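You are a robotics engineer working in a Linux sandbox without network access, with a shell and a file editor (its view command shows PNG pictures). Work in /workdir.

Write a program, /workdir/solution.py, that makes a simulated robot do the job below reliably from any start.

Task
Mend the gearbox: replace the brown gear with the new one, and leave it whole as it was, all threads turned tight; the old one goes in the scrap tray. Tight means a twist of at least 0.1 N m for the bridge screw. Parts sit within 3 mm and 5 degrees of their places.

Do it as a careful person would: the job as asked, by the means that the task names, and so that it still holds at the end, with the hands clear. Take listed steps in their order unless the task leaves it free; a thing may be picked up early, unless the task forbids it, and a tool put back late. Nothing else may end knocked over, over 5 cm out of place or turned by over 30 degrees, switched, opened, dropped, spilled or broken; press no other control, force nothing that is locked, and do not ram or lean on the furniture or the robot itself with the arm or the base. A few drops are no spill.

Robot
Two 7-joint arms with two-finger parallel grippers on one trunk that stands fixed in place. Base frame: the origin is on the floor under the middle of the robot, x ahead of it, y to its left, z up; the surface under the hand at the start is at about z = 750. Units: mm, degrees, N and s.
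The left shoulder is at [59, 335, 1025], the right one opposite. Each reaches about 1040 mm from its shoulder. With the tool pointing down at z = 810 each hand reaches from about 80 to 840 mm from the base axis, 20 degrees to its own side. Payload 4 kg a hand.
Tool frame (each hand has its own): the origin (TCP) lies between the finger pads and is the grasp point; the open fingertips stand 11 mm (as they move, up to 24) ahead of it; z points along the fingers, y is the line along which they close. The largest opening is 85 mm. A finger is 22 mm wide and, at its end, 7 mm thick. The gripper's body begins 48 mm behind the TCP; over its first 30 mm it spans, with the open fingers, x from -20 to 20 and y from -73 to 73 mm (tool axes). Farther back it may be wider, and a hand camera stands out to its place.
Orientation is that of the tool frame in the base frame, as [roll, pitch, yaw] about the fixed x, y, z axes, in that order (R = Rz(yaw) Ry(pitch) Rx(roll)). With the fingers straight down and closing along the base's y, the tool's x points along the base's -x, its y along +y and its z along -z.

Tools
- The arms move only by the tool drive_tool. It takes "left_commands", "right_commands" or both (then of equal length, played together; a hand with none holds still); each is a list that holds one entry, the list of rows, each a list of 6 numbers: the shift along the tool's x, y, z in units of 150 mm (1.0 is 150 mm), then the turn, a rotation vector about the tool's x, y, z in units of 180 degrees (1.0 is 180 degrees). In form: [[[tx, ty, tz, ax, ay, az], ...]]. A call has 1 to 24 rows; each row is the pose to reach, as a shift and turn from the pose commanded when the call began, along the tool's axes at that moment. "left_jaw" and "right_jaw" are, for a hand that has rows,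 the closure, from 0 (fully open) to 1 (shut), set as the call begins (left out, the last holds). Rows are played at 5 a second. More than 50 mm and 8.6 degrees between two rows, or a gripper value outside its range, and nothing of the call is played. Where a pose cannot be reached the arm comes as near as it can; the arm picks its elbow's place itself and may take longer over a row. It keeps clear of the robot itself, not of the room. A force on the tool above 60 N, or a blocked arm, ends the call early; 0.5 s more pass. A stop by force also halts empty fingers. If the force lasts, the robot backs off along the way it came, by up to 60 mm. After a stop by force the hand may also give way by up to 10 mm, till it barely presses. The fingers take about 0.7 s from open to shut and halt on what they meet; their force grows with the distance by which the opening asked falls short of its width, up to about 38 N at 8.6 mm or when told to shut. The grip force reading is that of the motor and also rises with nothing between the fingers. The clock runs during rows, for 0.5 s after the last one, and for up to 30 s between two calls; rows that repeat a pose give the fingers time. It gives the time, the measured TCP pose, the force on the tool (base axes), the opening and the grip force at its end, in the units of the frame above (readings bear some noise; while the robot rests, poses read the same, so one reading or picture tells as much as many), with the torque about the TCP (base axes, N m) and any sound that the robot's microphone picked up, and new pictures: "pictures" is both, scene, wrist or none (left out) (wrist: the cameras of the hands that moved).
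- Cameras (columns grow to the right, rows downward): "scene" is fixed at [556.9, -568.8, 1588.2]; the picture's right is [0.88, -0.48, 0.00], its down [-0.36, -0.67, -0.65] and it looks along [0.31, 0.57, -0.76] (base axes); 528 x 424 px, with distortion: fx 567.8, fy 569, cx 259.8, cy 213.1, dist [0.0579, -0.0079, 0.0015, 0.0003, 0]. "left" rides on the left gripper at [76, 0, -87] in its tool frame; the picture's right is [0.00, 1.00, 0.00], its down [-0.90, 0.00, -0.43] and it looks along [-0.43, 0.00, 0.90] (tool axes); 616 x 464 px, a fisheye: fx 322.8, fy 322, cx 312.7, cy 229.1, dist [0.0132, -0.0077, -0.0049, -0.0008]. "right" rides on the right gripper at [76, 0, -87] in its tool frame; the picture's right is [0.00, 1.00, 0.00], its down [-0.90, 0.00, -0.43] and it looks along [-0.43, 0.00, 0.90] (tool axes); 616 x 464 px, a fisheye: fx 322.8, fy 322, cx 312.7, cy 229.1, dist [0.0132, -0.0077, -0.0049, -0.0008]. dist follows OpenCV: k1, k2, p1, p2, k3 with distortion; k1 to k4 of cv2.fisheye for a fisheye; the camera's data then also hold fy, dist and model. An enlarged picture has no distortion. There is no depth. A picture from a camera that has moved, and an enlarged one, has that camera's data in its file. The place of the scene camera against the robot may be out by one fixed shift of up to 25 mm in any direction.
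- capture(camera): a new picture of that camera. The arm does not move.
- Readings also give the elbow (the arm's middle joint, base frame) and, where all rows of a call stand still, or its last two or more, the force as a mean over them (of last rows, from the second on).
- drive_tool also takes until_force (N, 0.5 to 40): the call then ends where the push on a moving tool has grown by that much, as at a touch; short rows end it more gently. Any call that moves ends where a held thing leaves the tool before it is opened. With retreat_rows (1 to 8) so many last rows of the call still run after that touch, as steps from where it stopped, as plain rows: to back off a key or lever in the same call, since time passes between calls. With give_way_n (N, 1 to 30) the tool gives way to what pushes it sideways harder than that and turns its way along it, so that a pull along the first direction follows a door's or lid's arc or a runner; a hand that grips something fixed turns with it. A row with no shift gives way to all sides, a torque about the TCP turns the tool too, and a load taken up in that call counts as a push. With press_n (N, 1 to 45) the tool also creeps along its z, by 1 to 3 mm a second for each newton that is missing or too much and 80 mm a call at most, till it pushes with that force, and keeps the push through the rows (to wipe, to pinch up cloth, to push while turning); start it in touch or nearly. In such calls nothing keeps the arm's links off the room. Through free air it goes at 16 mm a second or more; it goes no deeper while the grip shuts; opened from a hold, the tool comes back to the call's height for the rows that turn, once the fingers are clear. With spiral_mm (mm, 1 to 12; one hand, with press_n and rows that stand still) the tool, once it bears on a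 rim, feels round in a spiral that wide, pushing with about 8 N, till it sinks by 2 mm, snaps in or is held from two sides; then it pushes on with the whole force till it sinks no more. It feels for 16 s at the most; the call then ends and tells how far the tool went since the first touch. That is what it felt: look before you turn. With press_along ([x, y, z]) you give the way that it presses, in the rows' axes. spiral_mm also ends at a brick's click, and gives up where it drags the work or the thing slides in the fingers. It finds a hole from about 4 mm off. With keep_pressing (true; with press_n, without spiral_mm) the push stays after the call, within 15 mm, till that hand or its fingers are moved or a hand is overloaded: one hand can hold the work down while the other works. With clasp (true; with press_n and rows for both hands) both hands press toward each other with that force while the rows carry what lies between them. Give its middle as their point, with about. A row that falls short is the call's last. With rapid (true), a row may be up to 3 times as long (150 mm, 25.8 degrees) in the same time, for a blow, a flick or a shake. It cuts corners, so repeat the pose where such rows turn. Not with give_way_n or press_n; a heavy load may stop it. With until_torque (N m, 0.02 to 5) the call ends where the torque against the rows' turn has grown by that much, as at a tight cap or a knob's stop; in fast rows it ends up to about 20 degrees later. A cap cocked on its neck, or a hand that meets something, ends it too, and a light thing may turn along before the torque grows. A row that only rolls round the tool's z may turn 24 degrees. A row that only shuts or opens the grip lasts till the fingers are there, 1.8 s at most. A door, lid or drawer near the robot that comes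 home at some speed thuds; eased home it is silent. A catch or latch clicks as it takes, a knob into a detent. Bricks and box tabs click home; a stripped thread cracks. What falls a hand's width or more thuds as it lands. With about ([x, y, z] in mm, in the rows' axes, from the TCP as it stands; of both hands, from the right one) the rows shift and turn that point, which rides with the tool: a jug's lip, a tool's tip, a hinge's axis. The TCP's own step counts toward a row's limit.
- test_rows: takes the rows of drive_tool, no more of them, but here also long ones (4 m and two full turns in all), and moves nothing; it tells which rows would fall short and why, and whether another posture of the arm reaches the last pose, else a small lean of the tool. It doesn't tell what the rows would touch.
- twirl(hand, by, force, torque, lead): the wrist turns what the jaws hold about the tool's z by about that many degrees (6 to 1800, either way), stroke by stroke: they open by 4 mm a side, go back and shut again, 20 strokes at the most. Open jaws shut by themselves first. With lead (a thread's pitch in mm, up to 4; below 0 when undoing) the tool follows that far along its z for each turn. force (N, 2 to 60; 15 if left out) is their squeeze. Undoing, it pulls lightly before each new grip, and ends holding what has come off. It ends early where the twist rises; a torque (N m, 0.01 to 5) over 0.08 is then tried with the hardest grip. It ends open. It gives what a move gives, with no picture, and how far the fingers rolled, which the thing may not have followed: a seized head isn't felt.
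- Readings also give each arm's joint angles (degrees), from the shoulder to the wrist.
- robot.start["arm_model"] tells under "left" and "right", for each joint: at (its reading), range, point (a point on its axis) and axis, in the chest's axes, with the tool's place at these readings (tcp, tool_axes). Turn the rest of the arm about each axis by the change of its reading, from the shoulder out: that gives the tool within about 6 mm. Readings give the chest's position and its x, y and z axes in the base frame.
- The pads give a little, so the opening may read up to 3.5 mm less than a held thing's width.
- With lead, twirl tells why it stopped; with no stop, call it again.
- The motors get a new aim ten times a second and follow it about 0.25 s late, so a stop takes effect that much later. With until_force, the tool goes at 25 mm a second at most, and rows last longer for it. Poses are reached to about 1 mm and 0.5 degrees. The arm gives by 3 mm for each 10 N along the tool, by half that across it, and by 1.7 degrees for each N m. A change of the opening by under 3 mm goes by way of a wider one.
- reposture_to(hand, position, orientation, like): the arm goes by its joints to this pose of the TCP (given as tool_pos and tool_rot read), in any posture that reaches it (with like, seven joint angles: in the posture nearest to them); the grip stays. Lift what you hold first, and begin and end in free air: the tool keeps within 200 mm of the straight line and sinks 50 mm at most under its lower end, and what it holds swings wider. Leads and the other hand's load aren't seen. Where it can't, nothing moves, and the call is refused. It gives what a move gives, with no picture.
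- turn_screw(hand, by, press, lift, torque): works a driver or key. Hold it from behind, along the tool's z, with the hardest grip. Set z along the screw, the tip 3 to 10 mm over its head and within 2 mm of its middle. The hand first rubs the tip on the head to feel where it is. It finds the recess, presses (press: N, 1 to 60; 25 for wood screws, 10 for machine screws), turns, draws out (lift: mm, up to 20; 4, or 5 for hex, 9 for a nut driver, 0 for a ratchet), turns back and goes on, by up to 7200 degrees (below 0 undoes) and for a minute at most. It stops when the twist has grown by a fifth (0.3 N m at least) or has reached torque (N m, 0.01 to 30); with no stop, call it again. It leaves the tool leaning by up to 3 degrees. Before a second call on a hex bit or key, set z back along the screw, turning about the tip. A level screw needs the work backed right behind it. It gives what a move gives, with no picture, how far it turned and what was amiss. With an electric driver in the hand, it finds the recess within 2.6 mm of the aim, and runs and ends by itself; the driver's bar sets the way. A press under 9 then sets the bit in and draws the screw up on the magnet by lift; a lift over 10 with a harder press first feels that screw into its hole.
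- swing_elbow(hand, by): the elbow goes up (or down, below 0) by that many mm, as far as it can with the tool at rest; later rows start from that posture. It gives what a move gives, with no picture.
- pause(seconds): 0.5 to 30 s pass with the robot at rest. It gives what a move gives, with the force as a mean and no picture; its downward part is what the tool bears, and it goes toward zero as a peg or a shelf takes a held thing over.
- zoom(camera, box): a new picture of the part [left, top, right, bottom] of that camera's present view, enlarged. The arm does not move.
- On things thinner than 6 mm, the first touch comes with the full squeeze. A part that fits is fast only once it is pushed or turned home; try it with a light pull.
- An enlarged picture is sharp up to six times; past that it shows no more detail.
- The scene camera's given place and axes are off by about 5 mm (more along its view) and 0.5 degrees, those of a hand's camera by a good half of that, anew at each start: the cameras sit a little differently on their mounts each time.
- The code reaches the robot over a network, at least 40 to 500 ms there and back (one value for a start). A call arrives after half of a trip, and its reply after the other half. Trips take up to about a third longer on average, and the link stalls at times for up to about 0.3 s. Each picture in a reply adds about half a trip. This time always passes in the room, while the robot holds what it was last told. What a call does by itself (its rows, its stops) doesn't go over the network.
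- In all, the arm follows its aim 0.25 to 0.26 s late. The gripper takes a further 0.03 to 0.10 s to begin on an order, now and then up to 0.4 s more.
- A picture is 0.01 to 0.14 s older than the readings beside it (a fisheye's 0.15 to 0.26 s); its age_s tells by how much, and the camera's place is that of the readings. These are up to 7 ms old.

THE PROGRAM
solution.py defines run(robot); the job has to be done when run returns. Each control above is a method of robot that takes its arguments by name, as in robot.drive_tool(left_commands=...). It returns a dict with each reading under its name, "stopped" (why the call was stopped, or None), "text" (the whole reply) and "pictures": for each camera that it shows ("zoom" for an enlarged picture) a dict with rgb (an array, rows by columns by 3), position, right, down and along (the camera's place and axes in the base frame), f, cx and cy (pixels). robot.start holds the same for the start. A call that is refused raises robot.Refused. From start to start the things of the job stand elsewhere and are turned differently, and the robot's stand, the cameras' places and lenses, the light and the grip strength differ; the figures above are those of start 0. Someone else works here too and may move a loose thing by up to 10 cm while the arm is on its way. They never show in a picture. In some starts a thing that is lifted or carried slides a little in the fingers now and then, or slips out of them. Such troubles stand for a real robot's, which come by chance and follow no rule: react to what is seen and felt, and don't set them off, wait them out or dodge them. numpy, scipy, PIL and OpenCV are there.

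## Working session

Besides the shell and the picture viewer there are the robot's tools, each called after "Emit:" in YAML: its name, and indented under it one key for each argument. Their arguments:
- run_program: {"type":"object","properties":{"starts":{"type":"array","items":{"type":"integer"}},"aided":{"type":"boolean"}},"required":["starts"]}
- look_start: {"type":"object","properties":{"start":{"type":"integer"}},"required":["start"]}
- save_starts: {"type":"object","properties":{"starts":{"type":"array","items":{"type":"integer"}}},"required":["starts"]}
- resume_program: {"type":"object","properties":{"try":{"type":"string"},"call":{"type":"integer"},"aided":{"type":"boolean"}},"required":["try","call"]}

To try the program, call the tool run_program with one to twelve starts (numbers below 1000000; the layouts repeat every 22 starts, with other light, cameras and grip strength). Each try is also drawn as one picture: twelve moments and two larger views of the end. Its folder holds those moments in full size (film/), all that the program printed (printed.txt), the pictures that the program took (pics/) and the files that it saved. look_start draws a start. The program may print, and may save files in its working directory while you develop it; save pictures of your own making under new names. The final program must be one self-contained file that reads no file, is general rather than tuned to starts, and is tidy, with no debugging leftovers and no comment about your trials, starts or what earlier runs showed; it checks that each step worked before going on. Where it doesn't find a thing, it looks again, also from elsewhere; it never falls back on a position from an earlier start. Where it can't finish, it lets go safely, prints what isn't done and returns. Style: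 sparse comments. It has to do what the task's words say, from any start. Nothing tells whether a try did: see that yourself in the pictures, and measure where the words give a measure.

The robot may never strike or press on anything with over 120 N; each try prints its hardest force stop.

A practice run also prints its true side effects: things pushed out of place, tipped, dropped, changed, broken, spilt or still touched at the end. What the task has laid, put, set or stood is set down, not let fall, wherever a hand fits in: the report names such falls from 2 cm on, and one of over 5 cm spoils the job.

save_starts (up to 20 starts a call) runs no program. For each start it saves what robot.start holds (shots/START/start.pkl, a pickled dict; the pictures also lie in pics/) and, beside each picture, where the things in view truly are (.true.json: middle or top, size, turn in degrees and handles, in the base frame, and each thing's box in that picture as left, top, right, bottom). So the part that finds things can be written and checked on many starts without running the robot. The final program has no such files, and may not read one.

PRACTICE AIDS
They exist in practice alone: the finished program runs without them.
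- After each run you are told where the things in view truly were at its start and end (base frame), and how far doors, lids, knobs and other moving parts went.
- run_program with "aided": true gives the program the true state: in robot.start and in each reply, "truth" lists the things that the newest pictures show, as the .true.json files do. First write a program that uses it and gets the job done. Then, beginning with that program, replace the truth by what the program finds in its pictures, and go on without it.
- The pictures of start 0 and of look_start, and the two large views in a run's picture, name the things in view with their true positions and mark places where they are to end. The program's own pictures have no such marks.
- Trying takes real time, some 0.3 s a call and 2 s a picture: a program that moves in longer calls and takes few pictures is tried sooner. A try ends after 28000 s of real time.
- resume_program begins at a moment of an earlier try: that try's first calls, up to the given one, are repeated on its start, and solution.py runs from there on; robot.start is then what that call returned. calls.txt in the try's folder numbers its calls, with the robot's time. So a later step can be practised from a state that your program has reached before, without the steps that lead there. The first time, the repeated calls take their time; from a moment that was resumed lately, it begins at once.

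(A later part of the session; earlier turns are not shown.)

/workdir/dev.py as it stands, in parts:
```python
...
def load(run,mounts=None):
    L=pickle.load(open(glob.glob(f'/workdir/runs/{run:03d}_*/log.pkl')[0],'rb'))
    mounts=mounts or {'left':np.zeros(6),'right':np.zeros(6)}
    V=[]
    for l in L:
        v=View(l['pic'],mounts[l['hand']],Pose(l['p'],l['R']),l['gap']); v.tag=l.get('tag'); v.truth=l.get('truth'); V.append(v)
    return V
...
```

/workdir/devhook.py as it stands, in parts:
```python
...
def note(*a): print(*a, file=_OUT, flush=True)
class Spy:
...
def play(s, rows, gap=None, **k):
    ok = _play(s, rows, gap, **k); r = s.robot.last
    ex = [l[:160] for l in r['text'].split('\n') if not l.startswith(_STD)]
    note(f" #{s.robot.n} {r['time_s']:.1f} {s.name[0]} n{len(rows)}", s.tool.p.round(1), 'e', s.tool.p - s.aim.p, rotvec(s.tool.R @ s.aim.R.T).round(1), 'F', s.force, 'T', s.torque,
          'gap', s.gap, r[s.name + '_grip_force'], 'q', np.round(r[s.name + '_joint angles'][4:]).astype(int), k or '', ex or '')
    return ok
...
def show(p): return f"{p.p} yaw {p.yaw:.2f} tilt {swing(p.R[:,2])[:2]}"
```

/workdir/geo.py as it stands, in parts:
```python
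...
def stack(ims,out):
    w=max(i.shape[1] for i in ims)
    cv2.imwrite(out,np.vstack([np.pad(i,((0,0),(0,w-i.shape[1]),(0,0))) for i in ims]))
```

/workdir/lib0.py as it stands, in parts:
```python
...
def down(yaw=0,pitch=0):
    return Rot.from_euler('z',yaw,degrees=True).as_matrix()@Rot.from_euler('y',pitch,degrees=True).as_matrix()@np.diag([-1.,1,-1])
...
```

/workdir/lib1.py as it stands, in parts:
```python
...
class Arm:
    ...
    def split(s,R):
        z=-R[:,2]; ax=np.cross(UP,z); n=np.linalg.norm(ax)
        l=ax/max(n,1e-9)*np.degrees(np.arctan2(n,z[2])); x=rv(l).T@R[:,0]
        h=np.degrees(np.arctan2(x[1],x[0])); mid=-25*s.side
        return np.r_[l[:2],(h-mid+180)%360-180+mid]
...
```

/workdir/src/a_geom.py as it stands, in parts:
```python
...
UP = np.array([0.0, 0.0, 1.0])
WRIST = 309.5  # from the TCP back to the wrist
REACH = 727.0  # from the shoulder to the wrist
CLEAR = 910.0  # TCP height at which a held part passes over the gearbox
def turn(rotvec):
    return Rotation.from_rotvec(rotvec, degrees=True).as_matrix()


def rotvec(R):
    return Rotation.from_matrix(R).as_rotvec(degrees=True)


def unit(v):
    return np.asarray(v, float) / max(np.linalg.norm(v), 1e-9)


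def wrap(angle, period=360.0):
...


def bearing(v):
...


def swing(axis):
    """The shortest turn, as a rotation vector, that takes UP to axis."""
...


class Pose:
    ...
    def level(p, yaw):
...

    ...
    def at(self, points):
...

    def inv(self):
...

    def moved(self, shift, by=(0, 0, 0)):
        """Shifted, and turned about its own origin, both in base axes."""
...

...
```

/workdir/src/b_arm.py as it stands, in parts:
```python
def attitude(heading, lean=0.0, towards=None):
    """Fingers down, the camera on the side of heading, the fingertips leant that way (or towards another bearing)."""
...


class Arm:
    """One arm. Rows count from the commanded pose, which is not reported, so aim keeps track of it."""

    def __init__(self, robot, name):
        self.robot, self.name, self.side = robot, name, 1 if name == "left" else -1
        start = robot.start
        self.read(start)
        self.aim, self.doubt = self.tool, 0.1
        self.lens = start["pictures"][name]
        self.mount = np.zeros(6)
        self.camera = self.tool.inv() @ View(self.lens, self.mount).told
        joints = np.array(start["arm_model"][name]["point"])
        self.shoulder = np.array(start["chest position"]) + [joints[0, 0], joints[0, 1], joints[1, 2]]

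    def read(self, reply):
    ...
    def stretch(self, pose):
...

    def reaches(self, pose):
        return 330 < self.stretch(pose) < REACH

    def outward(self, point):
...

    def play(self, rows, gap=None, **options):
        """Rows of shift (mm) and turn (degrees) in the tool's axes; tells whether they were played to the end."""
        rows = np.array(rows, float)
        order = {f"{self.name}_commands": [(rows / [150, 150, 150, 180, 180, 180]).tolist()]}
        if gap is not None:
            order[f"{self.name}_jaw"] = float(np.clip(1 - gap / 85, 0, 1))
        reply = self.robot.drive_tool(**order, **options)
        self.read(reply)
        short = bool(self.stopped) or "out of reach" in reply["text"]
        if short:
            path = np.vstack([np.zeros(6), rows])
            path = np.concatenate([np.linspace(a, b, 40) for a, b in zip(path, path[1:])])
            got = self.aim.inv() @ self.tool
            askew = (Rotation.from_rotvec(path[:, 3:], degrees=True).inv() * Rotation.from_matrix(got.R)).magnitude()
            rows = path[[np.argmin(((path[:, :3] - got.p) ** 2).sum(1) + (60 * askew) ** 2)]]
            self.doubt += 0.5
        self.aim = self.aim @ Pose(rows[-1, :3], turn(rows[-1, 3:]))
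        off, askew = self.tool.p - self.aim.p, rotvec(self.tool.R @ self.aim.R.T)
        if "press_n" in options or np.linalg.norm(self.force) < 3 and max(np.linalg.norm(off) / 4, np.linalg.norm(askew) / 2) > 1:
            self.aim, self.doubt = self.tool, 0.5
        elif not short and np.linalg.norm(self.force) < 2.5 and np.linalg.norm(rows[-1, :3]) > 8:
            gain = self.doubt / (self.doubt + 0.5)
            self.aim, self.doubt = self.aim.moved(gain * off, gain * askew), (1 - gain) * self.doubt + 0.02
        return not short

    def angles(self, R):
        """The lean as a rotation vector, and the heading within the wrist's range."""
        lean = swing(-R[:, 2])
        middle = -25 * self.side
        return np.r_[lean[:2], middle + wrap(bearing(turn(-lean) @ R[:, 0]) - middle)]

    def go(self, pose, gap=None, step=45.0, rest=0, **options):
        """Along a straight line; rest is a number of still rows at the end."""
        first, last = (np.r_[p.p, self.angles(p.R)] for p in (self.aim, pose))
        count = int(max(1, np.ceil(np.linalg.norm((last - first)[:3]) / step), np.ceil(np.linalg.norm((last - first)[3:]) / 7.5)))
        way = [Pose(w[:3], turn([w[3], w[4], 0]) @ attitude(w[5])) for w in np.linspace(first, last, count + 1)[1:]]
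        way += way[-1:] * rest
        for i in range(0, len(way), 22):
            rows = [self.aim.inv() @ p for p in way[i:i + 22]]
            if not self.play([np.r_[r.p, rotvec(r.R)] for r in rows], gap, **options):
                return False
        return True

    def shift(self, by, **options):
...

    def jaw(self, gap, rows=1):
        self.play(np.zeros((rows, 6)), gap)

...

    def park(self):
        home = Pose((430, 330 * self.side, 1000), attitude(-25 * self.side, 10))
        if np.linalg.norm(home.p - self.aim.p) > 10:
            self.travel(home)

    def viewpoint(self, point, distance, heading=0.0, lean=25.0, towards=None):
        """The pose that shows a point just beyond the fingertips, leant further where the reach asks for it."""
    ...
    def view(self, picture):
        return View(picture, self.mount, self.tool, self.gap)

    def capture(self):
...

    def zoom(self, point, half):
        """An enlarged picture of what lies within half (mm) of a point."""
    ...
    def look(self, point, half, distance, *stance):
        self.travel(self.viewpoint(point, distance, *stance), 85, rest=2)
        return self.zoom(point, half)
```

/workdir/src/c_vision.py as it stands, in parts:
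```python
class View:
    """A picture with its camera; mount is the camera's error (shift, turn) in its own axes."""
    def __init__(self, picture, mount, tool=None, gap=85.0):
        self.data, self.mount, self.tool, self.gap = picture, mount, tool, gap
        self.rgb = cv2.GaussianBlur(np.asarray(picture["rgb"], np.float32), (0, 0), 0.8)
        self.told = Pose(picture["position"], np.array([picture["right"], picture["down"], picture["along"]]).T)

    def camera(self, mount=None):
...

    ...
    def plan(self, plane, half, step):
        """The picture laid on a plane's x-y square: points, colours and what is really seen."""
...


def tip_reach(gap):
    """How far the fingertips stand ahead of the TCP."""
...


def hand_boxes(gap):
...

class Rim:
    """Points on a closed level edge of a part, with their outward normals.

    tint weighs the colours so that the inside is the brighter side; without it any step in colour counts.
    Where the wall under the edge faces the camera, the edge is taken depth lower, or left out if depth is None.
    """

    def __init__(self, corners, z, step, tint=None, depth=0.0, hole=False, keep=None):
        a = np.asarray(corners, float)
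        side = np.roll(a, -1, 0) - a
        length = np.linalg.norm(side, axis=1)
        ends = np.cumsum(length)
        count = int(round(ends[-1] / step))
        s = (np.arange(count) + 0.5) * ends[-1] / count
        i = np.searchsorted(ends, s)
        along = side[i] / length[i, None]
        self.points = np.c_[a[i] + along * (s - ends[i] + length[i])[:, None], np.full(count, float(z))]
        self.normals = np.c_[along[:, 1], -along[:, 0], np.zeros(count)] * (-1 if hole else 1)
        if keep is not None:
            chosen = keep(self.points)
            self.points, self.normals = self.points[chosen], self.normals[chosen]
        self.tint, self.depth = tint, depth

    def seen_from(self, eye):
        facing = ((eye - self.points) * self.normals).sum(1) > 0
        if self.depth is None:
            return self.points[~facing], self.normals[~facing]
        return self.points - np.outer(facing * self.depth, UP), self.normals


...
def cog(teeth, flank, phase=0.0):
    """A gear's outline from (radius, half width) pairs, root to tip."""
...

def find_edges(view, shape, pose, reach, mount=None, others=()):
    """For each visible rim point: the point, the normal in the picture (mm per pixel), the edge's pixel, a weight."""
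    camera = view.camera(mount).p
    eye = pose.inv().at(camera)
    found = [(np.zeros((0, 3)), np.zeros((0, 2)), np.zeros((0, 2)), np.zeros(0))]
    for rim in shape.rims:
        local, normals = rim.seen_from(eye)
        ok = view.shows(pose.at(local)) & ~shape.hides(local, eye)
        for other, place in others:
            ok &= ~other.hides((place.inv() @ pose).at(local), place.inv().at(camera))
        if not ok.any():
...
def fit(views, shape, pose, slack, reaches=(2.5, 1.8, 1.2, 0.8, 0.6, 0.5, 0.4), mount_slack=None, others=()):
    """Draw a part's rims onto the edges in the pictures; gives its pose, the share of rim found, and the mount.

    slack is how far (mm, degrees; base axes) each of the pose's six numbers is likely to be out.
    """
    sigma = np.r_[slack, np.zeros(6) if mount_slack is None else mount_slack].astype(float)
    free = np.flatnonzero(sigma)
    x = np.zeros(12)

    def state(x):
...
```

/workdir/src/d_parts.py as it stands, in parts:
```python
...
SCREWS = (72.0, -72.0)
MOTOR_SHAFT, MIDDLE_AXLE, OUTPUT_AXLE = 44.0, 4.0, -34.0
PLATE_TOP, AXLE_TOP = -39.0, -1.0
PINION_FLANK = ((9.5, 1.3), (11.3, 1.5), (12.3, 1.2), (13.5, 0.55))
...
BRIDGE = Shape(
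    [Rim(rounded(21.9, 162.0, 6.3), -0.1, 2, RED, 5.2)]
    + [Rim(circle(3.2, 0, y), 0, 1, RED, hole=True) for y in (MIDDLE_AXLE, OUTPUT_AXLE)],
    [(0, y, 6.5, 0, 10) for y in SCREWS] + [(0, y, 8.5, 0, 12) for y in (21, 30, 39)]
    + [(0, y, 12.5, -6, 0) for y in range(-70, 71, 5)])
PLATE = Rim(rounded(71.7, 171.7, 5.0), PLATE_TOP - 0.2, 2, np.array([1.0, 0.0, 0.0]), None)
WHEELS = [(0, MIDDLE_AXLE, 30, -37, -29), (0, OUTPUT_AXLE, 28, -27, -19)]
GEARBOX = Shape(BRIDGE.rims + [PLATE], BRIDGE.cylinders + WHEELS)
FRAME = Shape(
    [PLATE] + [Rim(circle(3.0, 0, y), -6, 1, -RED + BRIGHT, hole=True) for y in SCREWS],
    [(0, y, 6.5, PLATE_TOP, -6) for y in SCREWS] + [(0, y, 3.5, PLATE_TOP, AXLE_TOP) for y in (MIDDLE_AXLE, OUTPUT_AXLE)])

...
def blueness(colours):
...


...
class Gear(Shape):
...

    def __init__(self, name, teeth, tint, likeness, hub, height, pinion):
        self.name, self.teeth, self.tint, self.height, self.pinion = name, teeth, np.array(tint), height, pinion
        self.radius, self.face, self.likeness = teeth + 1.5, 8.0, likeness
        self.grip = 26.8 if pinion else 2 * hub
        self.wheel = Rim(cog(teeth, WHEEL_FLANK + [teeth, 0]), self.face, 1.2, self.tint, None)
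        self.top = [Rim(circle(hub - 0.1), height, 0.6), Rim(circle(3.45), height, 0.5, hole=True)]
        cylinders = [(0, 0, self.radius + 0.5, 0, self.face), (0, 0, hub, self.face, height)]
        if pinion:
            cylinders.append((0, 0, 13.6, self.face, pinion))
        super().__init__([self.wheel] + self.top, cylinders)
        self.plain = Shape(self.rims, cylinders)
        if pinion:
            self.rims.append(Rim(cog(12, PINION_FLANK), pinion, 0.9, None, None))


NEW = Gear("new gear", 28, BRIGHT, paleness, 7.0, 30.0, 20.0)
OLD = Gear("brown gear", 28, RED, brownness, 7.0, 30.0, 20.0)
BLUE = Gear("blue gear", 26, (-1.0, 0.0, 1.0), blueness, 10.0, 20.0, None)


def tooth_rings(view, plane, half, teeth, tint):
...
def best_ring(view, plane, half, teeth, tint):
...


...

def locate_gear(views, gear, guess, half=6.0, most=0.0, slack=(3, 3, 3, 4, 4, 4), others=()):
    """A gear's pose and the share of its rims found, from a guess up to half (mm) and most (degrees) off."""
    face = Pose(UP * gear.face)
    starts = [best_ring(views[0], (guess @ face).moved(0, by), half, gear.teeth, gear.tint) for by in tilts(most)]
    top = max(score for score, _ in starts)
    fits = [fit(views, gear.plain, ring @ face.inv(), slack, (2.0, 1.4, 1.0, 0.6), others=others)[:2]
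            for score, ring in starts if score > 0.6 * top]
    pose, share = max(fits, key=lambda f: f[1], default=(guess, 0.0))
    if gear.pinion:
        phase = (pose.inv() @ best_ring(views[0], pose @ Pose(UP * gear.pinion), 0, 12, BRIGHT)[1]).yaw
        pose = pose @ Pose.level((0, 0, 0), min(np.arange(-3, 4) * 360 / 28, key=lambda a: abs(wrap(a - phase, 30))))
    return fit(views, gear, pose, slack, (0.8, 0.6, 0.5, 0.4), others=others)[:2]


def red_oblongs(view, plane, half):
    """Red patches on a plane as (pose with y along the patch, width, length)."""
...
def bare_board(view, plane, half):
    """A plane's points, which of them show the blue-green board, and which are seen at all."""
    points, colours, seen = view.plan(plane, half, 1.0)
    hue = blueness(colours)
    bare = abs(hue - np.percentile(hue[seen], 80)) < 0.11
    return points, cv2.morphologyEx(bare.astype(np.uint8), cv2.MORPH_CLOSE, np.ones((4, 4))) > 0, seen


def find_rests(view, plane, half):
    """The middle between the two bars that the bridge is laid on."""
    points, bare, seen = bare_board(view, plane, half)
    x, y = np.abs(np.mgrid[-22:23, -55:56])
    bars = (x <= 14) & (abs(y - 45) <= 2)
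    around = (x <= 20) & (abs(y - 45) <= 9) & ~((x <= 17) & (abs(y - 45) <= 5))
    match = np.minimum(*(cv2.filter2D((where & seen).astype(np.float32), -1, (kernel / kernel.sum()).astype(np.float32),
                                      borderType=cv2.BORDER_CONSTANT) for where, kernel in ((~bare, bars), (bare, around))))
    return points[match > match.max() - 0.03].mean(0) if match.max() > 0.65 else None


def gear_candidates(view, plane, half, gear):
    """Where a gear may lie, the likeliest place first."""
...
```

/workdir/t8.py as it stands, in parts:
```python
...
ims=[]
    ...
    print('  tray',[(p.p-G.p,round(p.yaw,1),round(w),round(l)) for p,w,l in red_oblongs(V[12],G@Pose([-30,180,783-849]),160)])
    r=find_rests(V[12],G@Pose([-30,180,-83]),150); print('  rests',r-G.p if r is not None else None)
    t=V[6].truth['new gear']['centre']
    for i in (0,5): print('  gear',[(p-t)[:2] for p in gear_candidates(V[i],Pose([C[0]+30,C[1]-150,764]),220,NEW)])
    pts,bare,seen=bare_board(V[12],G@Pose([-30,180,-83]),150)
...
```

View /workdir/v/a.png

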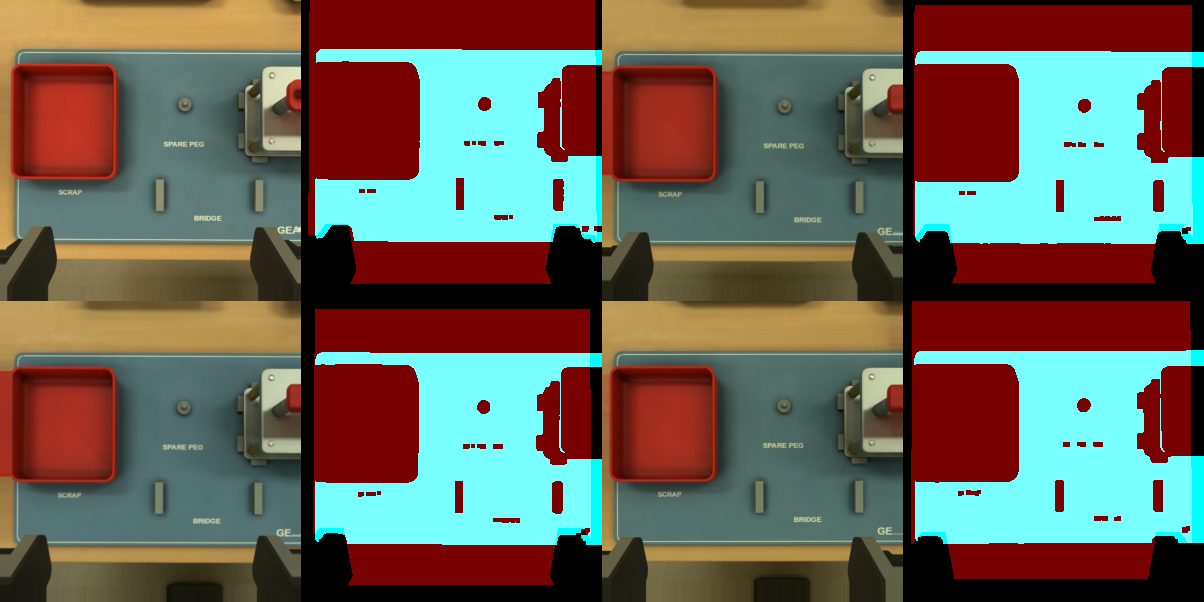

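```bash
cd /workdir; python - <<'E'
s=open('src/d_parts.py').read()
s=s.replace("np.ones((4, 4))","np.ones((5, 5))")
a=s.index("    x, y = np.abs(np.mgrid[-22:23, -55:56])"); b=s.index("    match = np.minimum")
s=s[:a]+'''    x, y = np.abs(np.mgrid[-23:24, -61:62])
    bars = (x <= 15) & (abs(y - 50) <= 3)
    around = (x <= 23) & (abs(y - 50) <= 11) & ~((x <= 18) & (abs(y - 50) <= 6))
'''+s[b:]
s=s.replace("PLATE_TOP, AXLE_TOP = -39.0, -1.0","PLATE_TOP, AXLE_TOP, BOARD_TOP = -39.0, -1.0, -91.0")
s=s.replace("def __init__(self, name, teeth, tint, likeness, hub, height, pinion):","def __init__(self, name, teeth, tint, likeness, hub, height, pinion, seat):")
s=s.replace("self.grip = 26.8 if pinion else 2 * hub","self.width, self.seat = 26.8 if pinion else 2 * hub, Pose(seat)")
s=s.replace("7.0, 30.0, 20.0)","7.0, 30.0, 20.0, (0, MIDDLE_AXLE, -37))").replace("10.0, 20.0, None)","10.0, 20.0, None, (0, OUTPUT_AXLE, -27))")
s=s.replace('''            self.rims.append(Rim(cog(12, PINION_FLANK), pinion, 0.9, None, None))
''','''            self.rims.append(Rim(cog(12, PINION_FLANK), pinion, 0.9, None, None))

    def grip(self, heading, lean):
        """The tool's pose in the gear's frame, with the fingertips' low corner just above the wheel."""
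        R, back = attitude(heading, lean), lean / 8
        height = self.face + 1.5 + (11 - back) * np.sin(np.radians(lean))
        return Pose(UP * height - R @ [-back, 0, tip_reach(self.width)], R)
''')
s=s.replace("[(0, y, 6.5, PLATE_TOP, -6) for y in SCREWS] + [(0, y, 3.5, PLATE_TOP, AXLE_TOP) for y in (MIDDLE_AXLE, OUTPUT_AXLE)])",
"[(0, y, 6.5, PLATE_TOP, -6) for y in SCREWS] + [(0, MOTOR_SHAFT, 14, PLATE_TOP, -28)]\n    + [(0, y, 3.5, PLATE_TOP, AXLE_TOP) for y in (MIDDLE_AXLE, OUTPUT_AXLE)])")
open('src/d_parts.py','w').write(s)

s=open('src/c_vision.py').read()
s=s.replace('''class Rim:''','''def hand_points(gap):
    grids = [np.meshgrid(*(np.linspace(a, b, 6) for a, b in zip(low, high))) for low, high in hand_boxes(gap)]
    return np.concatenate([np.stack(g, -1).reshape(-1, 3) for g in grids])


class Rim:''')
s=s.replace('''

def find_edges(''','''
    def distance(self, points):
        return min(np.maximum(np.hypot(points[:, 0] - x, points[:, 1] - y) - radius, points[:, 2] - top).min()
                   for x, y, radius, _, top in self.cylinders)


def find_edges(''')
open('src/c_vision.py','w').write(s)

s=open('src/b_arm.py').read()
s='''class Mishap(Exception):
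    """A step went wrong in a way that another try may mend."""


'''+s
s=s.replace("        self.aim, self.doubt = self.tool, 0.1\n","        self.aim, self.doubt = self.tool, 0.1\n        self.box = None  # the gearbox's pose by this arm's own readings\n        self.load = None  # the part in the fingers\n")
s=s.replace("return 330 < self.stretch(pose) < REACH","""return self.stretch(pose) < REACH

    def within_reach(self, pose):
        inward = unit((self.shoulder - pose.at([0, 0, -WRIST])) * [1, 1, 0])
        return pose.moved(1.1 * max(self.stretch(pose) - REACH, 0) * inward)""")
s=s.replace('''        return not short

''','''        if self.load is not None and gap is None and self.gap < self.load.width - 6:
            part, self.load = self.load, None
            raise Mishap(f"the {part.name} slipped out of the fingers")
        if self.stopped and "until_force" not in options and "until_torque" not in options:
            raise Mishap(self.stopped)
        return not short

''')
a=s.index("    def angles(self"); b=s.index("        count = int(")
s=s[:a]+'''    def go(self, pose, gap=None, step=45.0, rest=0, **options):
        """Along a straight line, rolling the way that the wrist allows; rest is a number of still rows at the end."""
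        first, last = (np.r_[p.p, swing(-p.R[:, 2])[:2], heading_of(p.R)] for p in (self.aim, pose))
        roll = wrap(last[5] - first[5])
        last[5] = first[5] + min((roll, roll - 360, roll + 360), key=lambda r: max(abs(self.wrist - self.side * r), 175))
'''+s[b:]
s=s.replace('''class Arm:''','''def heading_of(R):
    return bearing(turn(-swing(-R[:, 2])) @ R[:, 0])


class Arm:''')
a=s.index("    def jaw(self"); b=s.index("    def park(self")
s=s[:a]+'''    def jaw(self, gap):
        self.play(np.zeros((1, 6)), gap)

    def roll(self, angle, sink=0.0, gap=None, per_row=24.0, rest=0, **options):
        """About the tool's z and along it, once the fingers have had time to take their new opening."""
        share = np.linspace(0, 1, int(np.ceil(abs(angle) / per_row)) + 1)[1:]
        share = np.r_[np.zeros(0 if gap is None else 3), share, np.ones(rest)]
        return self.play(np.outer(share, [0, 0, sink, 0, 0, angle]), gap, **options)

    def settle(self, pose):
        """Go there, and wait a little if the arm still stands beside it."""
        self.go(pose, rest=2)
        for _ in range(3):
            if np.linalg.norm((self.tool.p - pose.p)[:2]) > 0.7:
                self.go(pose, rest=1)

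    def travel(self, pose, gap=None, rest=0):
        """Up, across above the work, and down."""
        if np.linalg.norm((pose.p - self.aim.p)[:2]) > 15 or np.linalg.norm(rotvec(pose.R @ self.aim.R.T)) > 10:
            if self.aim.p[2] < CLEAR - 3:
                self.go(self.within_reach(self.aim.moved(UP * (CLEAR - self.aim.p[2]))))
            if pose.p[2] < CLEAR - 3:
                self.go(self.within_reach(pose.moved(UP * (CLEAR - pose.p[2]))), gap)
        return self.go(pose, gap, rest=rest)

    def close_on(self, part):
        self.play(np.zeros((3, 6)), 0)
        if abs(self.gap - part.width) > 2.5:
            self.jaw(part.width + 12)
            raise Mishap(f"the fingers missed the {part.name}")
        self.load = part

    def release(self):
        width, self.load = self.gap, None
        self.play(np.zeros((2, 6)), width + 9)

'''+s[b:]
s=s.replace("        return View(picture, self.mount, self.tool, self.gap)","        return View(picture, self.mount, View.pose_of(picture) @ self.camera.inv(), self.gap)")
s=s.replace("View(self.lens, self.mount).told","View.pose_of(self.lens)")
s=s.replace("self.travel(self.viewpoint(point, distance, *stance), 85, rest=2)","self.travel(self.viewpoint(point, distance, *stance), 85 if self.load is None else None, rest=2)")
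open('src/b_arm.py','w').write(s)

s=open('src/c_vision.py').read()
s=s.replace('''        self.told = Pose(picture["position"], np.array([picture["right"], picture["down"], picture["along"]]).T)
''','''        self.told = self.pose_of(picture)

    @staticmethod
    def pose_of(picture):
        return Pose(picture["position"], np.array([picture["right"], picture["down"], picture["along"]]).T)
''')
open('src/c_vision.py','w').write(s)
s=open('src/d_parts.py').read()
s=s.replace("PLATE = Rim(","BRIDGE.name, BRIDGE.width = \"bridge\", 22.0\nPLATE = Rim(")
open('src/d_parts.py','w').write(s)
E
cat > src/e_job.py <<'E'
STROKE = 312.0
SCREW_HEAD, SCREW_OPENING = 10.6, 16.0
TIGHT = 0.16  # N m, with a margin over what is asked
COARSE, FINE = (6, 5, 4, 3, 2, 1.5, 1, 0.7, 0.5, 0.4), (2.5, 1.8, 1.2, 0.8, 0.6, 0.5, 0.4)


class Job:
    def __init__(self, robot):
        self.left, self.right = Arm(robot, "left"), Arm(robot, "right")
        self.arm = self.right
        self.box = None
        self.places = {}  # where parts were last seen or put
        self.mounted = [OLD, BLUE]

    def steps(self):
        return [("find the gearbox", self.find_gearbox),
                ("undo the first screw", lambda: self.undo(SCREWS[1])),
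                ("undo the second screw", lambda: self.undo(SCREWS[0])),
                ("lay the bridge aside", self.remove_bridge),
                ("lay the blue gear aside", self.remove_blue),
                ("put the brown gear in the scrap tray", self.scrap_old),
                ("fit the new gear", lambda: self.install(NEW, self.right)),
                ("fit the blue gear", lambda: self.install(BLUE, self.left)),
                ("put the bridge back", self.replace_bridge),
                ("tighten the first screw", lambda: self.tighten(SCREWS[0])),
                ("tighten the second screw", lambda: self.tighten(SCREWS[1]))]

    # Seeing

    def use(self, arm):
        (self.left if arm is self.right else self.right).park()
        self.arm = arm
        if arm.box is None:
            self.survey(arm)
        return arm

    def find_gearbox(self):
        self.left.park()
        for x, y in ((620, -40), (620, -220), (560, 120), (480, -80), (760, -80)):
            self.right.travel(self.right.viewpoint(np.array([x, y, 850.0]), 280), 85, rest=1)
            view = self.right.capture()
            for pose, wide, long in red_oblongs(view, Pose((x, y, TABLE + 99)), 330):
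                if 15 < wide < 42 and 135 < long < 190:
                    ends = [blueness(view.plan(pose @ Pose((0, s * OUTPUT_AXLE, -19)), 24, 2)[1]) > 0.4 for s in (1, -1)]
                    self.box = pose.moved(0, UP * 180 * (ends[1].sum() > ends[0].sum()))
                    self.use(self.right)
                    return
        raise Mishap("no red bridge in sight")

    def survey(self, arm):
        """Three views of the whole gearbox give its pose and the error of this hand's camera mount."""
        middle, out = self.box.p, arm.outward(self.box.p)
        lean = np.linalg.norm(swing(-arm.viewpoint(middle, 195, out, 0).R[:, 2]))
        views = [arm.look(middle, 110, 195, out + aside, lean + more, out)
                 for aside, more in ((-70 * arm.side, 0), (0, 30), (70 * arm.side, 0))]
        arm.mount[:] = 0
        pose = fit(views, BRIDGE, self.box, (15, 15, 3, 0, 0, 5), (14, 11, 8, 6, 4, 3))[0]
        pose, share, mount = fit(views, GEARBOX, pose, (10, 10, 10, 0, 0, 5), COARSE, (2, 2, 4, 0.15, 0.15, 0.03))
        if share < 0.55:
            raise Mishap("the gearbox is not seen clearly")
        arm.mount[:], arm.box, self.box = mount, pose, pose

    def track(self, view, shape, others=()):
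        """The gearbox has a little play in its nest, so it is measured anew before each fine move."""
        arm = self.arm
        others = list(others) + [(gear, arm.box @ gear.seat) for gear in self.mounted]
        pose, share, _ = fit([view], shape, arm.box, (1.5, 1.5, 0.1, 0, 0, 0.5), (4, 3) + FINE, others=others)
        if share < 0.45:
            raise Mishap("the gearbox is not seen clearly")
        arm.box = pose

    def inspect(self, shape):
        arm = self.arm
        view = arm.look(arm.box.at(UP * -10), 100, 190, arm.box.yaw, 20)
        self.track(view, shape)
        return view

    def seated(self, view, gear):
        """The gear's pose if it sits home on its axle."""
        seat = self.arm.box @ gear.seat
        above = [(BLUE, self.arm.box @ BLUE.seat)] if gear is not BLUE and BLUE in self.mounted else []
        pose, share = locate_gear([view], gear, seat, 2, others=above)
        return pose if share > 0.45 and np.linalg.norm(pose.p - seat.p) < 3 and pose.tilt < 4 else None

    def find_gear(self, gear):
        arm = self.arm
        if gear in self.mounted:
            pose = self.seated(self.inspect(FRAME), gear)
            if pose is not None:
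                return pose
            self.mounted.remove(gear)
        stations = [self.box.at([x, y * arm.side, BOARD_TOP]) for x, y in ((50, 190), (100, 0), (20, 330), (-90, 100), (50, -190))]
        for station in ([self.places[gear].p] if gear in self.places else []) + stations:
            view = arm.look(station, 170, 280, self.box.yaw, 25)
            for place in gear_candidates(view, Pose(np.r_[station[:2], TABLE + 14]), 190, gear):
                pose, share = locate_gear([arm.zoom(place, 60)], gear, Pose(place - UP * gear.face), 12, 21, (3, 3, 5, 4, 4, 4))
                if share > 0.55:
                    self.places[gear] = pose
                    return pose
        raise Mishap(f"the {gear.name} is not in sight")

    def board_view(self):
        """A view of the board's free half, beside the motor's end of the gearbox."""
        plane = self.arm.box @ Pose((-30, 180, BOARD_TOP))
        return self.arm.look(plane.p, 160, 290, self.box.yaw, 25), plane

    def free_spot(self, radius):
        view, plane = self.board_view()
        points, bare, seen = bare_board(view, plane, 150)
        room = cv2.distanceTransform(np.pad(bare & seen, 1).astype(np.uint8), cv2.DIST_L2, 5)[1:-1, 1:-1]
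        if room.max() < radius + 2:
            raise Mishap("no free place on the board")
        best = np.minimum(room, radius + 12) - 0.01 * np.linalg.norm(points - plane.p, axis=2)
        return points[np.unravel_index(best.argmax(), best.shape)]

    # Screws

    def screw_pose(self, y, height):
        """Fingertips round a screw at a height above the bridge, as upright as the reach allows."""
        arm = self.arm
        head = arm.box.at([0, y, height])
        for lean in np.arange(0, 12, 0.5):
            R = attitude(heading_of(arm.aim.R), lean, arm.outward(head))
            pose = Pose(head - R[:, 2] * tip_reach(SCREW_HEAD), R)
            if arm.reaches(pose):
                break
        return pose

    def touch(self, y, gap, expected):
        """How far above the bridge, as it is seen, the fingertips meet something."""
        arm = self.arm
        arm.go(self.screw_pose(y, expected + 14), gap)
        if arm.go(self.screw_pose(y, expected + 4), step=2.5, until_force=4):
            arm.go(self.screw_pose(y, expected - 5), step=0.8, until_force=3)
        return arm.tool.p[2] - self.screw_pose(y, 0).p[2]

    def take_screw(self, y):
        """Bring the nearer hand's open fingers round a screw; gives the height at which they touch the bridge."""
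        head = self.box.at([0, y, 0])
        arm = self.use(min((self.left, self.right), key=lambda a: np.linalg.norm(head - a.shoulder)))
        arm.travel(arm.within_reach(Pose(head + UP * 65, attitude(-25 * arm.side))), 85, rest=2)
        self.track(arm.zoom(arm.box.at([0, y / 3, 0]), 110), GEARBOX)
        floor = self.touch(y, SCREW_OPENING, 0)
        if abs(floor) > 3:
            raise Mishap("the fingers did not come down beside the screw")
        arm.go(self.screw_pose(y, floor + 1.5))
        return floor

    def wind_back(self, way, y, height):
        """Open, and roll to where a stroke begins; way is 1 for tightening, -1 for undoing."""
        arm = self.arm
        sink = arm.aim.p[2] - self.screw_pose(y, height).p[2]
        arm.roll(-way * STROKE / 2 - arm.side * arm.wrist, sink, SCREW_OPENING)

    def leave_screw(self, y):
        self.arm.jaw(SCREW_OPENING)
        self.arm.go(self.screw_pose(y, 20))
        self.arm.roll(-self.arm.side * self.arm.wrist + 1e-3)

    def check_head(self):
        if abs(self.arm.gap - SCREW_HEAD) > 2:
            raise Mishap("the fingers do not hold the screw's head")

    def undo(self, y):
        """Turn a screw until it lifts freely, and leave it standing in the bridge."""
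        floor, arm = self.take_screw(y), self.arm
        for stroke in range(14):
            self.wind_back(-1, y, floor + 0.7)
            arm.roll(-STROKE, -1.0, 0)
            self.check_head()
            if stroke >= 6 and self.lifts_freely():
                return self.leave_screw(y)
        raise Mishap("the screw does not come free")

    def lifts_freely(self):
        arm, start = self.arm, self.arm.aim
        free = all(arm.go(start.moved(UP * rise), rest=4) and arm.force[2] > -1.5 for rise in (2, 3.5))
        arm.go(start.moved(UP * -0.5))
        return free

    def tighten(self, y):
        floor, arm = self.take_screw(y), self.arm
        for _ in range(16):
            self.wind_back(1, y, floor + 1.7)
            arm.jaw(0)
            self.check_head()
            if not arm.roll(STROKE, 1.2, until_torque=0.12) and self.holds_torque(y, floor):
                break
        else:
            raise Mishap("the screw does not draw tight")
        self.leave_screw(y)
        if self.touch(y, 0, floor + 4) - floor > 5.5:
            raise Mishap("the screw is tight but stands proud")
        arm.go(self.screw_pose(y, 20))

    def holds_torque(self, y, floor):
        """With a fresh grip, twist on in small steps until the screw bears the torque."""
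        arm = self.arm
        arm.roll(-40, arm.aim.p[2] - self.screw_pose(y, floor + 0.7).p[2], SCREW_OPENING)
        arm.play(np.zeros((4, 6)))
        idle = arm.torque[2]
        arm.jaw(0)
        for _ in range(12):
            arm.roll(3, rest=4)
            if arm.torque[2] - idle > TIGHT:
                return True
        return False

    # Carrying

    def clearance(self, tool, gap, spare):
        """How near the hand comes to the gearbox, the part spare apart."""
        box = self.arm.box
        points = (box.inv() @ tool).at(hand_points(gap))
        plate = (np.c_[abs(points[:, :2]), points[:, 2]] - [38, 88, PLATE_TOP]).max(1).min()
        return min([plate, FRAME.distance(points)] + [g.distance(points - g.seat.p) for g in self.mounted if g is not spare])

    def easiest(self, options, tool_of, part):
        """The option whose tool pose is within reach, clear of the gearbox, and nearest to pointing outward."""
        arm = self.arm

        def cost(option):
            tool = tool_of(option)
            askew = abs(wrap(heading_of(tool.R) - arm.outward(tool.p)))
            return (max(arm.stretch(tool.moved(UP * 35)) - REACH + 5, 0) + (askew / 45) ** 2 + np.degrees(np.arccos(-tool.R[2, 2])) / 12
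                    + 0.6 * max(7 - self.clearance(tool, part.width + 9, part), 0))

        return min(options, key=cost)

    def pick_gear(self, gear, pose, bound_for):
        """Take a gear by its pinion or hub; gives its pose in the tool's frame."""
        arm, on_axle = self.arm, gear in self.mounted
        out = attitude(arm.outward(bound_for)) @ attitude(0).T
        leans = [a for a in range(12, 40, 3) if arm.reaches(Pose(bound_for + UP * 50, out) @ gear.grip(0, a - 3))] or [39]
        grips = [gear.grip(h, a) for h in range(15, 360, 30 if gear.pinion else 15) for a in leans
                 if abs(wrap(pose.yaw + h - arm.outward(pose.p))) < 100]
        grip = self.easiest(grips, lambda g: pose @ g, gear)
        if not on_axle:
            arm.travel((pose @ grip).moved(UP * 60), 85, rest=2)
            again, share = locate_gear([arm.zoom(pose.at(UP * 12), 55)], gear, pose, 8, 7)
            if share < 0.5 or np.linalg.norm(again.p - pose.p) > 8:
                raise Mishap(f"the {gear.name} has moved")
            pose = again @ Pose.level((0, 0, 0), round((again.inv() @ pose).yaw / self.symmetry(gear)) * self.symmetry(gear))
        arm.travel(pose @ Pose(UP * 30) @ grip, gear.width + 9)
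        arm.go(pose @ grip, step=2.5, until_force=5)
        if np.linalg.norm(arm.tool.p - (pose @ grip).p) > 3.5:
            raise Mishap(f"the fingers met something above the {gear.name}")
        arm.close_on(gear)
        held = arm.tool.inv() @ pose
        if on_axle:
            if not arm.shift(UP * (AXLE_TOP - gear.seat.p[2] + 6), step=4, until_force=15):
                raise Mishap(f"the {gear.name} sticks on its axle")
            self.mounted.remove(gear)
        else:
            uphill = unit(UP - pose.R[:, 2] * pose.R[2, 2]) * 6 * (pose.tilt > 4)
            arm.shift(uphill + UP * 1.5, step=3)
            arm.shift(UP * 25, step=8)
        return held

    @staticmethod
    def symmetry(gear):
        return 90.0 if gear.pinion else 360.0 / gear.teeth

    def set_down(self, part, place, held):
        """Lower a part until it is borne, and let go; tells how far above its place that was."""
        arm = self.arm
        tool = place @ held.inv()
        arm.travel(tool.moved(UP * 25))
        if arm.go(tool.moved(UP * 5), step=4, until_force=5):
            arm.go(tool.moved(UP * -8), step=1.0, until_force=3)
        self.places[part] = arm.tool @ held
        arm.release()
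        arm.shift(UP * 35)
        return self.places[part].p[2] - place.p[2]

    def lay_gear(self, gear, point, held):
        place = self.easiest([Pose.level(point, yaw) for yaw in range(0, 360, 10)], lambda p: p @ held.inv(), gear)
        self.set_down(gear, place, held)

    def thread_on(self, tool, above, twists=()):
        """Lower a part from above its axle to the tool's seated pose; tells whether it got there."""
        arm = self.arm
        arm.settle(tool.moved(UP * (above + 3)))
        if not arm.go(tool.moved(UP * max(above - 7, -3)), step=1.0, until_force=7) and arm.tool.p[2] - tool.p[2] > above - 3:
            return False
        for twist in (tool,) + tuple(twists):
            left = arm.tool.p[2] - tool.p[2]
            if twist is not tool:
                arm.go(twist.moved(UP * (left + 1)))
            if above > 10:
                arm.go(twist.moved(UP * -3), step=1.4, until_force=7)
            if arm.tool.p[2] - tool.p[2] < 2:
                return True
        return False

    # Gears

    def remove_blue(self):
        self.use(self.left)
        spot = self.free_spot(BLUE.radius)
        self.lay_gear(BLUE, spot, self.pick_gear(BLUE, self.find_gear(BLUE), spot))

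    def find_tray(self):
        arm = self.arm
        stations = [self.box.at([x, y, BOARD_TOP]) for x, y in ((30, 250), (30, 380), (120, 250), (-60, 250))]
        for station in stations:
            view = arm.look(station - self.box.R[:, 0] * 70 * (arm.load is not None), 200, 290, self.box.yaw, 25)
            for pose, wide, long in red_oblongs(view, Pose(station + UP * 25), 200):
                if 88 < wide and long < 125:
                    return pose.moved(UP * -21)
        raise Mishap("the scrap tray is not in sight")

    def scrap_old(self):
        arm = self.use(self.left)
        held = self.pick_gear(OLD, self.find_gear(OLD), self.box.at([0, 330, BOARD_TOP]))
        tray = self.find_tray()
        self.lay_gear(OLD, tray.p, held)
        pose, share = locate_gear([arm.zoom(tray.p, 70)], OLD, self.places[OLD], 10)
        if share < 0.35 or np.linalg.norm(pose.p - tray.p) > 20:
            raise Mishap("the brown gear does not lie in the tray")

    def meshing_yaw(self, gear):
        """The turn, in the gearbox's frame, at which a gear's teeth fall between those of the pinion that drives it."""
        arm, view = self.arm, self.inspect(FRAME)
        if gear is NEW:
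            score, pinion = best_ring(view, arm.box @ Pose((0, MOTOR_SHAFT, -29)), 2, 12, np.array([1.0, 0.0, -1.0]))
            pinion = pinion if score > 0.3 else None
        else:
            pinion = self.seated(view, NEW)
        if pinion is None:
            raise Mishap("the driving pinion is not seen")
        return 90 - wrap(pinion.yaw - arm.box.yaw + 90, 30) * 12 / gear.teeth + 180 / gear.teeth

    def install(self, gear, arm):
        self.use(arm)
        mesh, pitch = self.meshing_yaw(gear), 360 / gear.teeth
        held = self.pick_gear(gear, self.find_gear(gear), arm.box.at(gear.seat.p))
        above = AXLE_TOP - gear.seat.p[2]

        def tool(yaw):
            return arm.box @ Pose.level(gear.seat.p, yaw) @ held.inv()

        yaw = self.easiest(mesh + pitch * np.arange(gear.teeth), tool, gear)
        for _ in range(5):
            arm.travel(tool(yaw).moved(UP * (above + 10)), rest=2)
            view = arm.zoom(arm.box.at(gear.seat.p + UP * 25), 95)
            pose, share = locate_gear([view], gear, view.tool @ held, 8, 14)
            if share < 0.45:
                raise Mishap(f"the {gear.name} is not seen between the fingers")
            self.track(view, FRAME, [(gear, pose)])
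            yaw += pitch * round((held.inv() @ view.tool.inv() @ pose).yaw / pitch)
            held = view.tool.inv() @ pose
            if self.thread_on(tool(yaw), above, [tool(yaw + a) for a in (3, -3, 6)]):
                break
            arm.shift(UP * (tool(yaw).p[2] + above + 10 - arm.aim.p[2]), step=6)
        else:
            raise Mishap(f"the {gear.name} does not go onto its axle")
        arm.release()
        arm.shift(UP * 35)
        self.mounted.append(gear)
        if self.seated(self.inspect(FRAME), gear) is None:
            raise Mishap(f"the {gear.name} does not sit home")

    # The bridge

    def pick_bridge(self, pose, bound_for):
        arm = self.arm
        for lean in range(18, 46, 3):
            R = attitude(-90, lean)
            grip = Pose([0, -15, 11 * np.sin(np.radians(lean)) - 11.3] - R[:, 2] * tip_reach(BRIDGE.width), R)
            if all(arm.reaches((p @ grip).moved(UP * 30)) for p in (pose, bound_for)):
                break
        arm.travel((pose @ grip).moved(UP * 45), 60, rest=2)
        pose, share, _ = fit([arm.zoom(pose.at([0, -15, 0]), 90)], BRIDGE, pose, (3, 3, 0.3, 0, 0, 2), COARSE)
        if share < 0.5:
            raise Mishap("the bridge has moved")
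        arm.go((pose @ grip).moved(UP * 22), BRIDGE.width + 10)
        arm.go(pose @ grip, step=2.0, until_force=4)
        if np.linalg.norm(arm.tool.p - (pose @ grip).p) > 3.5:
            raise Mishap("the fingers met something above the bridge")
        arm.close_on(BRIDGE)
        held = arm.tool.inv() @ pose
        if not arm.shift(UP * 20, step=1.5, until_force=10):
            arm.go(pose @ held.inv(), step=1.5, until_force=10)
            arm.release()
            raise Mishap("the bridge is held down")
        return held

    def remove_bridge(self):
        arm = self.use(self.left)
        view, plane = self.board_view()
        rests = find_rests(view, plane.moved(UP * 8), 150)
        if rests is None:
            raise Mishap("the bridge's rests are not in sight")
        place = Pose(rests + UP * 6, arm.box.R)
        self.set_down(BRIDGE, place, self.pick_bridge(arm.box, place))

    def replace_bridge(self):
        arm = self.use(self.left)
        held = self.pick_bridge(self.places[BRIDGE], arm.box)
        for _ in range(5):
            arm.travel((arm.box @ held.inv()).moved(UP * 19), rest=2)
            view = arm.zoom(arm.box.at([0, -20, 0]), 95)
            pose, share, _ = fit([view], BRIDGE, view.tool @ held, (3, 3, 2, 2, 0.05, 1), COARSE)
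            if share < 0.5:
                raise Mishap("the bridge is not seen between the fingers")
            self.track(view, FRAME, [(BRIDGE, pose)])
            held = view.tool.inv() @ pose
            if self.thread_on(arm.box @ held.inv(), 6):
                break
            arm.shift(UP * 14, step=4)
        else:
            raise Mishap("the bridge does not go onto the axles")
        arm.release()
        arm.shift(UP * 35)
        self.inspect(GEARBOX)


def run(robot):
    job = Job(robot)
    for name, step in job.steps():
        step()
    job.arm.park()
E
sed -i 's/^CLEAR = /TABLE = 750.0\nCLEAR = /' src/a_geom.py
cat >> devhook.py <<'E'
def _trace(name, fmt):
    f = globals()[name]
    def g(*a, **k):
        r = f(*a, **k); note('   ', name, fmt(a, r)); return r
    globals()[name] = g
_fit = fit
def fit(views, shape, pose, *a, **k):
    r = _fit(views, shape, pose, *a, **k)
    for n in ('BRIDGE', 'FRAME', 'GEARBOX'):
        if shape is globals()[n]: note('    fit', n, show(r[0]), 'moved', r[0].p - pose.p, round(r[1], 2), '' if r[2] is None else r[2], 'in tool', (views[0].tool.inv() @ r[0]).p)
    return r
_trace('locate_gear', lambda a, r: f"{a[1].name} {show(r[0])} {r[1]:.2f} in tool {(a[0][0].tool.inv() @ r[0]).p}")
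_trace('gear_candidates', lambda a, r: r)
_trace('find_rests', lambda a, r: r)
_NAMES = {'NEW': NEW, 'OLD': OLD, 'BLUE': BLUE, 'BRIDGE': BRIDGE}
def _state(job):
    n = {v: k for k, v in _NAMES.items()}; P = lambda p: None if p is None else (p.p.tolist(), p.R.tolist())
    return dict(box=P(job.box), places={n[k]: P(v) for k, v in job.places.items()}, mounted=[n[g] for g in job.mounted], arm=job.arm.name,
                arms={a.name: (P(a.box), a.mount.tolist(), P(a.aim), {k: np.asarray(v).tolist() for k, v in a.lens.items() if k != 'rgb'}, P(a.camera), a.shoulder.tolist()) for a in (job.left, job.right)})
_steps = Job.steps
RESUME = None
def steps(job):
    out = []
    for i, (name, f) in enumerate(_steps(job)):
        def g(i=i, name=name, f=f):
            r = job.left.robot
            note(f'STEP {i} {name} after call {r.n}'); open(f'state{i}.txt', 'w').write(repr((i, r.n, _state(job))))
            t = r.last['time_s']; f(); print(f"{i}: {r.last['time_s'] - t:.0f}s", end='; ')
        out.append((name, g))
    if RESUME:
        i, n, s = RESUME; P = lambda p: None if p is None else Pose(*p)
        job.box = P(s['box']); job.places = {_NAMES[k]: P(v) for k, v in s['places'].items()}; job.mounted = [_NAMES[k] for k in s['mounted']]; job.arm = getattr(job, s['arm'])
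        for a in (job.left, job.right):
            b, m, aim, lens, cam, sh = s['arms'][a.name]; a.box = P(b); a.mount[:] = m; a.aim = P(aim); a.camera = P(cam); a.shoulder = np.array(sh)
        job.left.robot.n = n; out = out[i:]
    return out
Job.steps = steps
_run = run
def run(robot):
    spy = Spy(robot)
    if RESUME:
        spy.start = dict(robot.start); arms = RESUME[2]['arms']
        spy.start['pictures'] = {k: dict(v[3], rgb=np.zeros((464, 616, 3), np.uint8)) for k, v in arms.items()}
        spy.start['arm_model'] = {k: {'point': np.zeros((7, 3))} for k in arms}
    _run(spy)
E
./build.sh devhook.py; python t8.py 2>&1 | grep rests; python -c "
exec(open('/workdir/solution.py').read().split('import pickle as _pk')[0]); print('ok')"
```

```text
  rests [-75. 121. -83.]
  rests [-76.5 122.5 -83. ]
  rests [-77.  121.5 -83. ]
  rests [-75.5 123.5 -83. ]
ok
```

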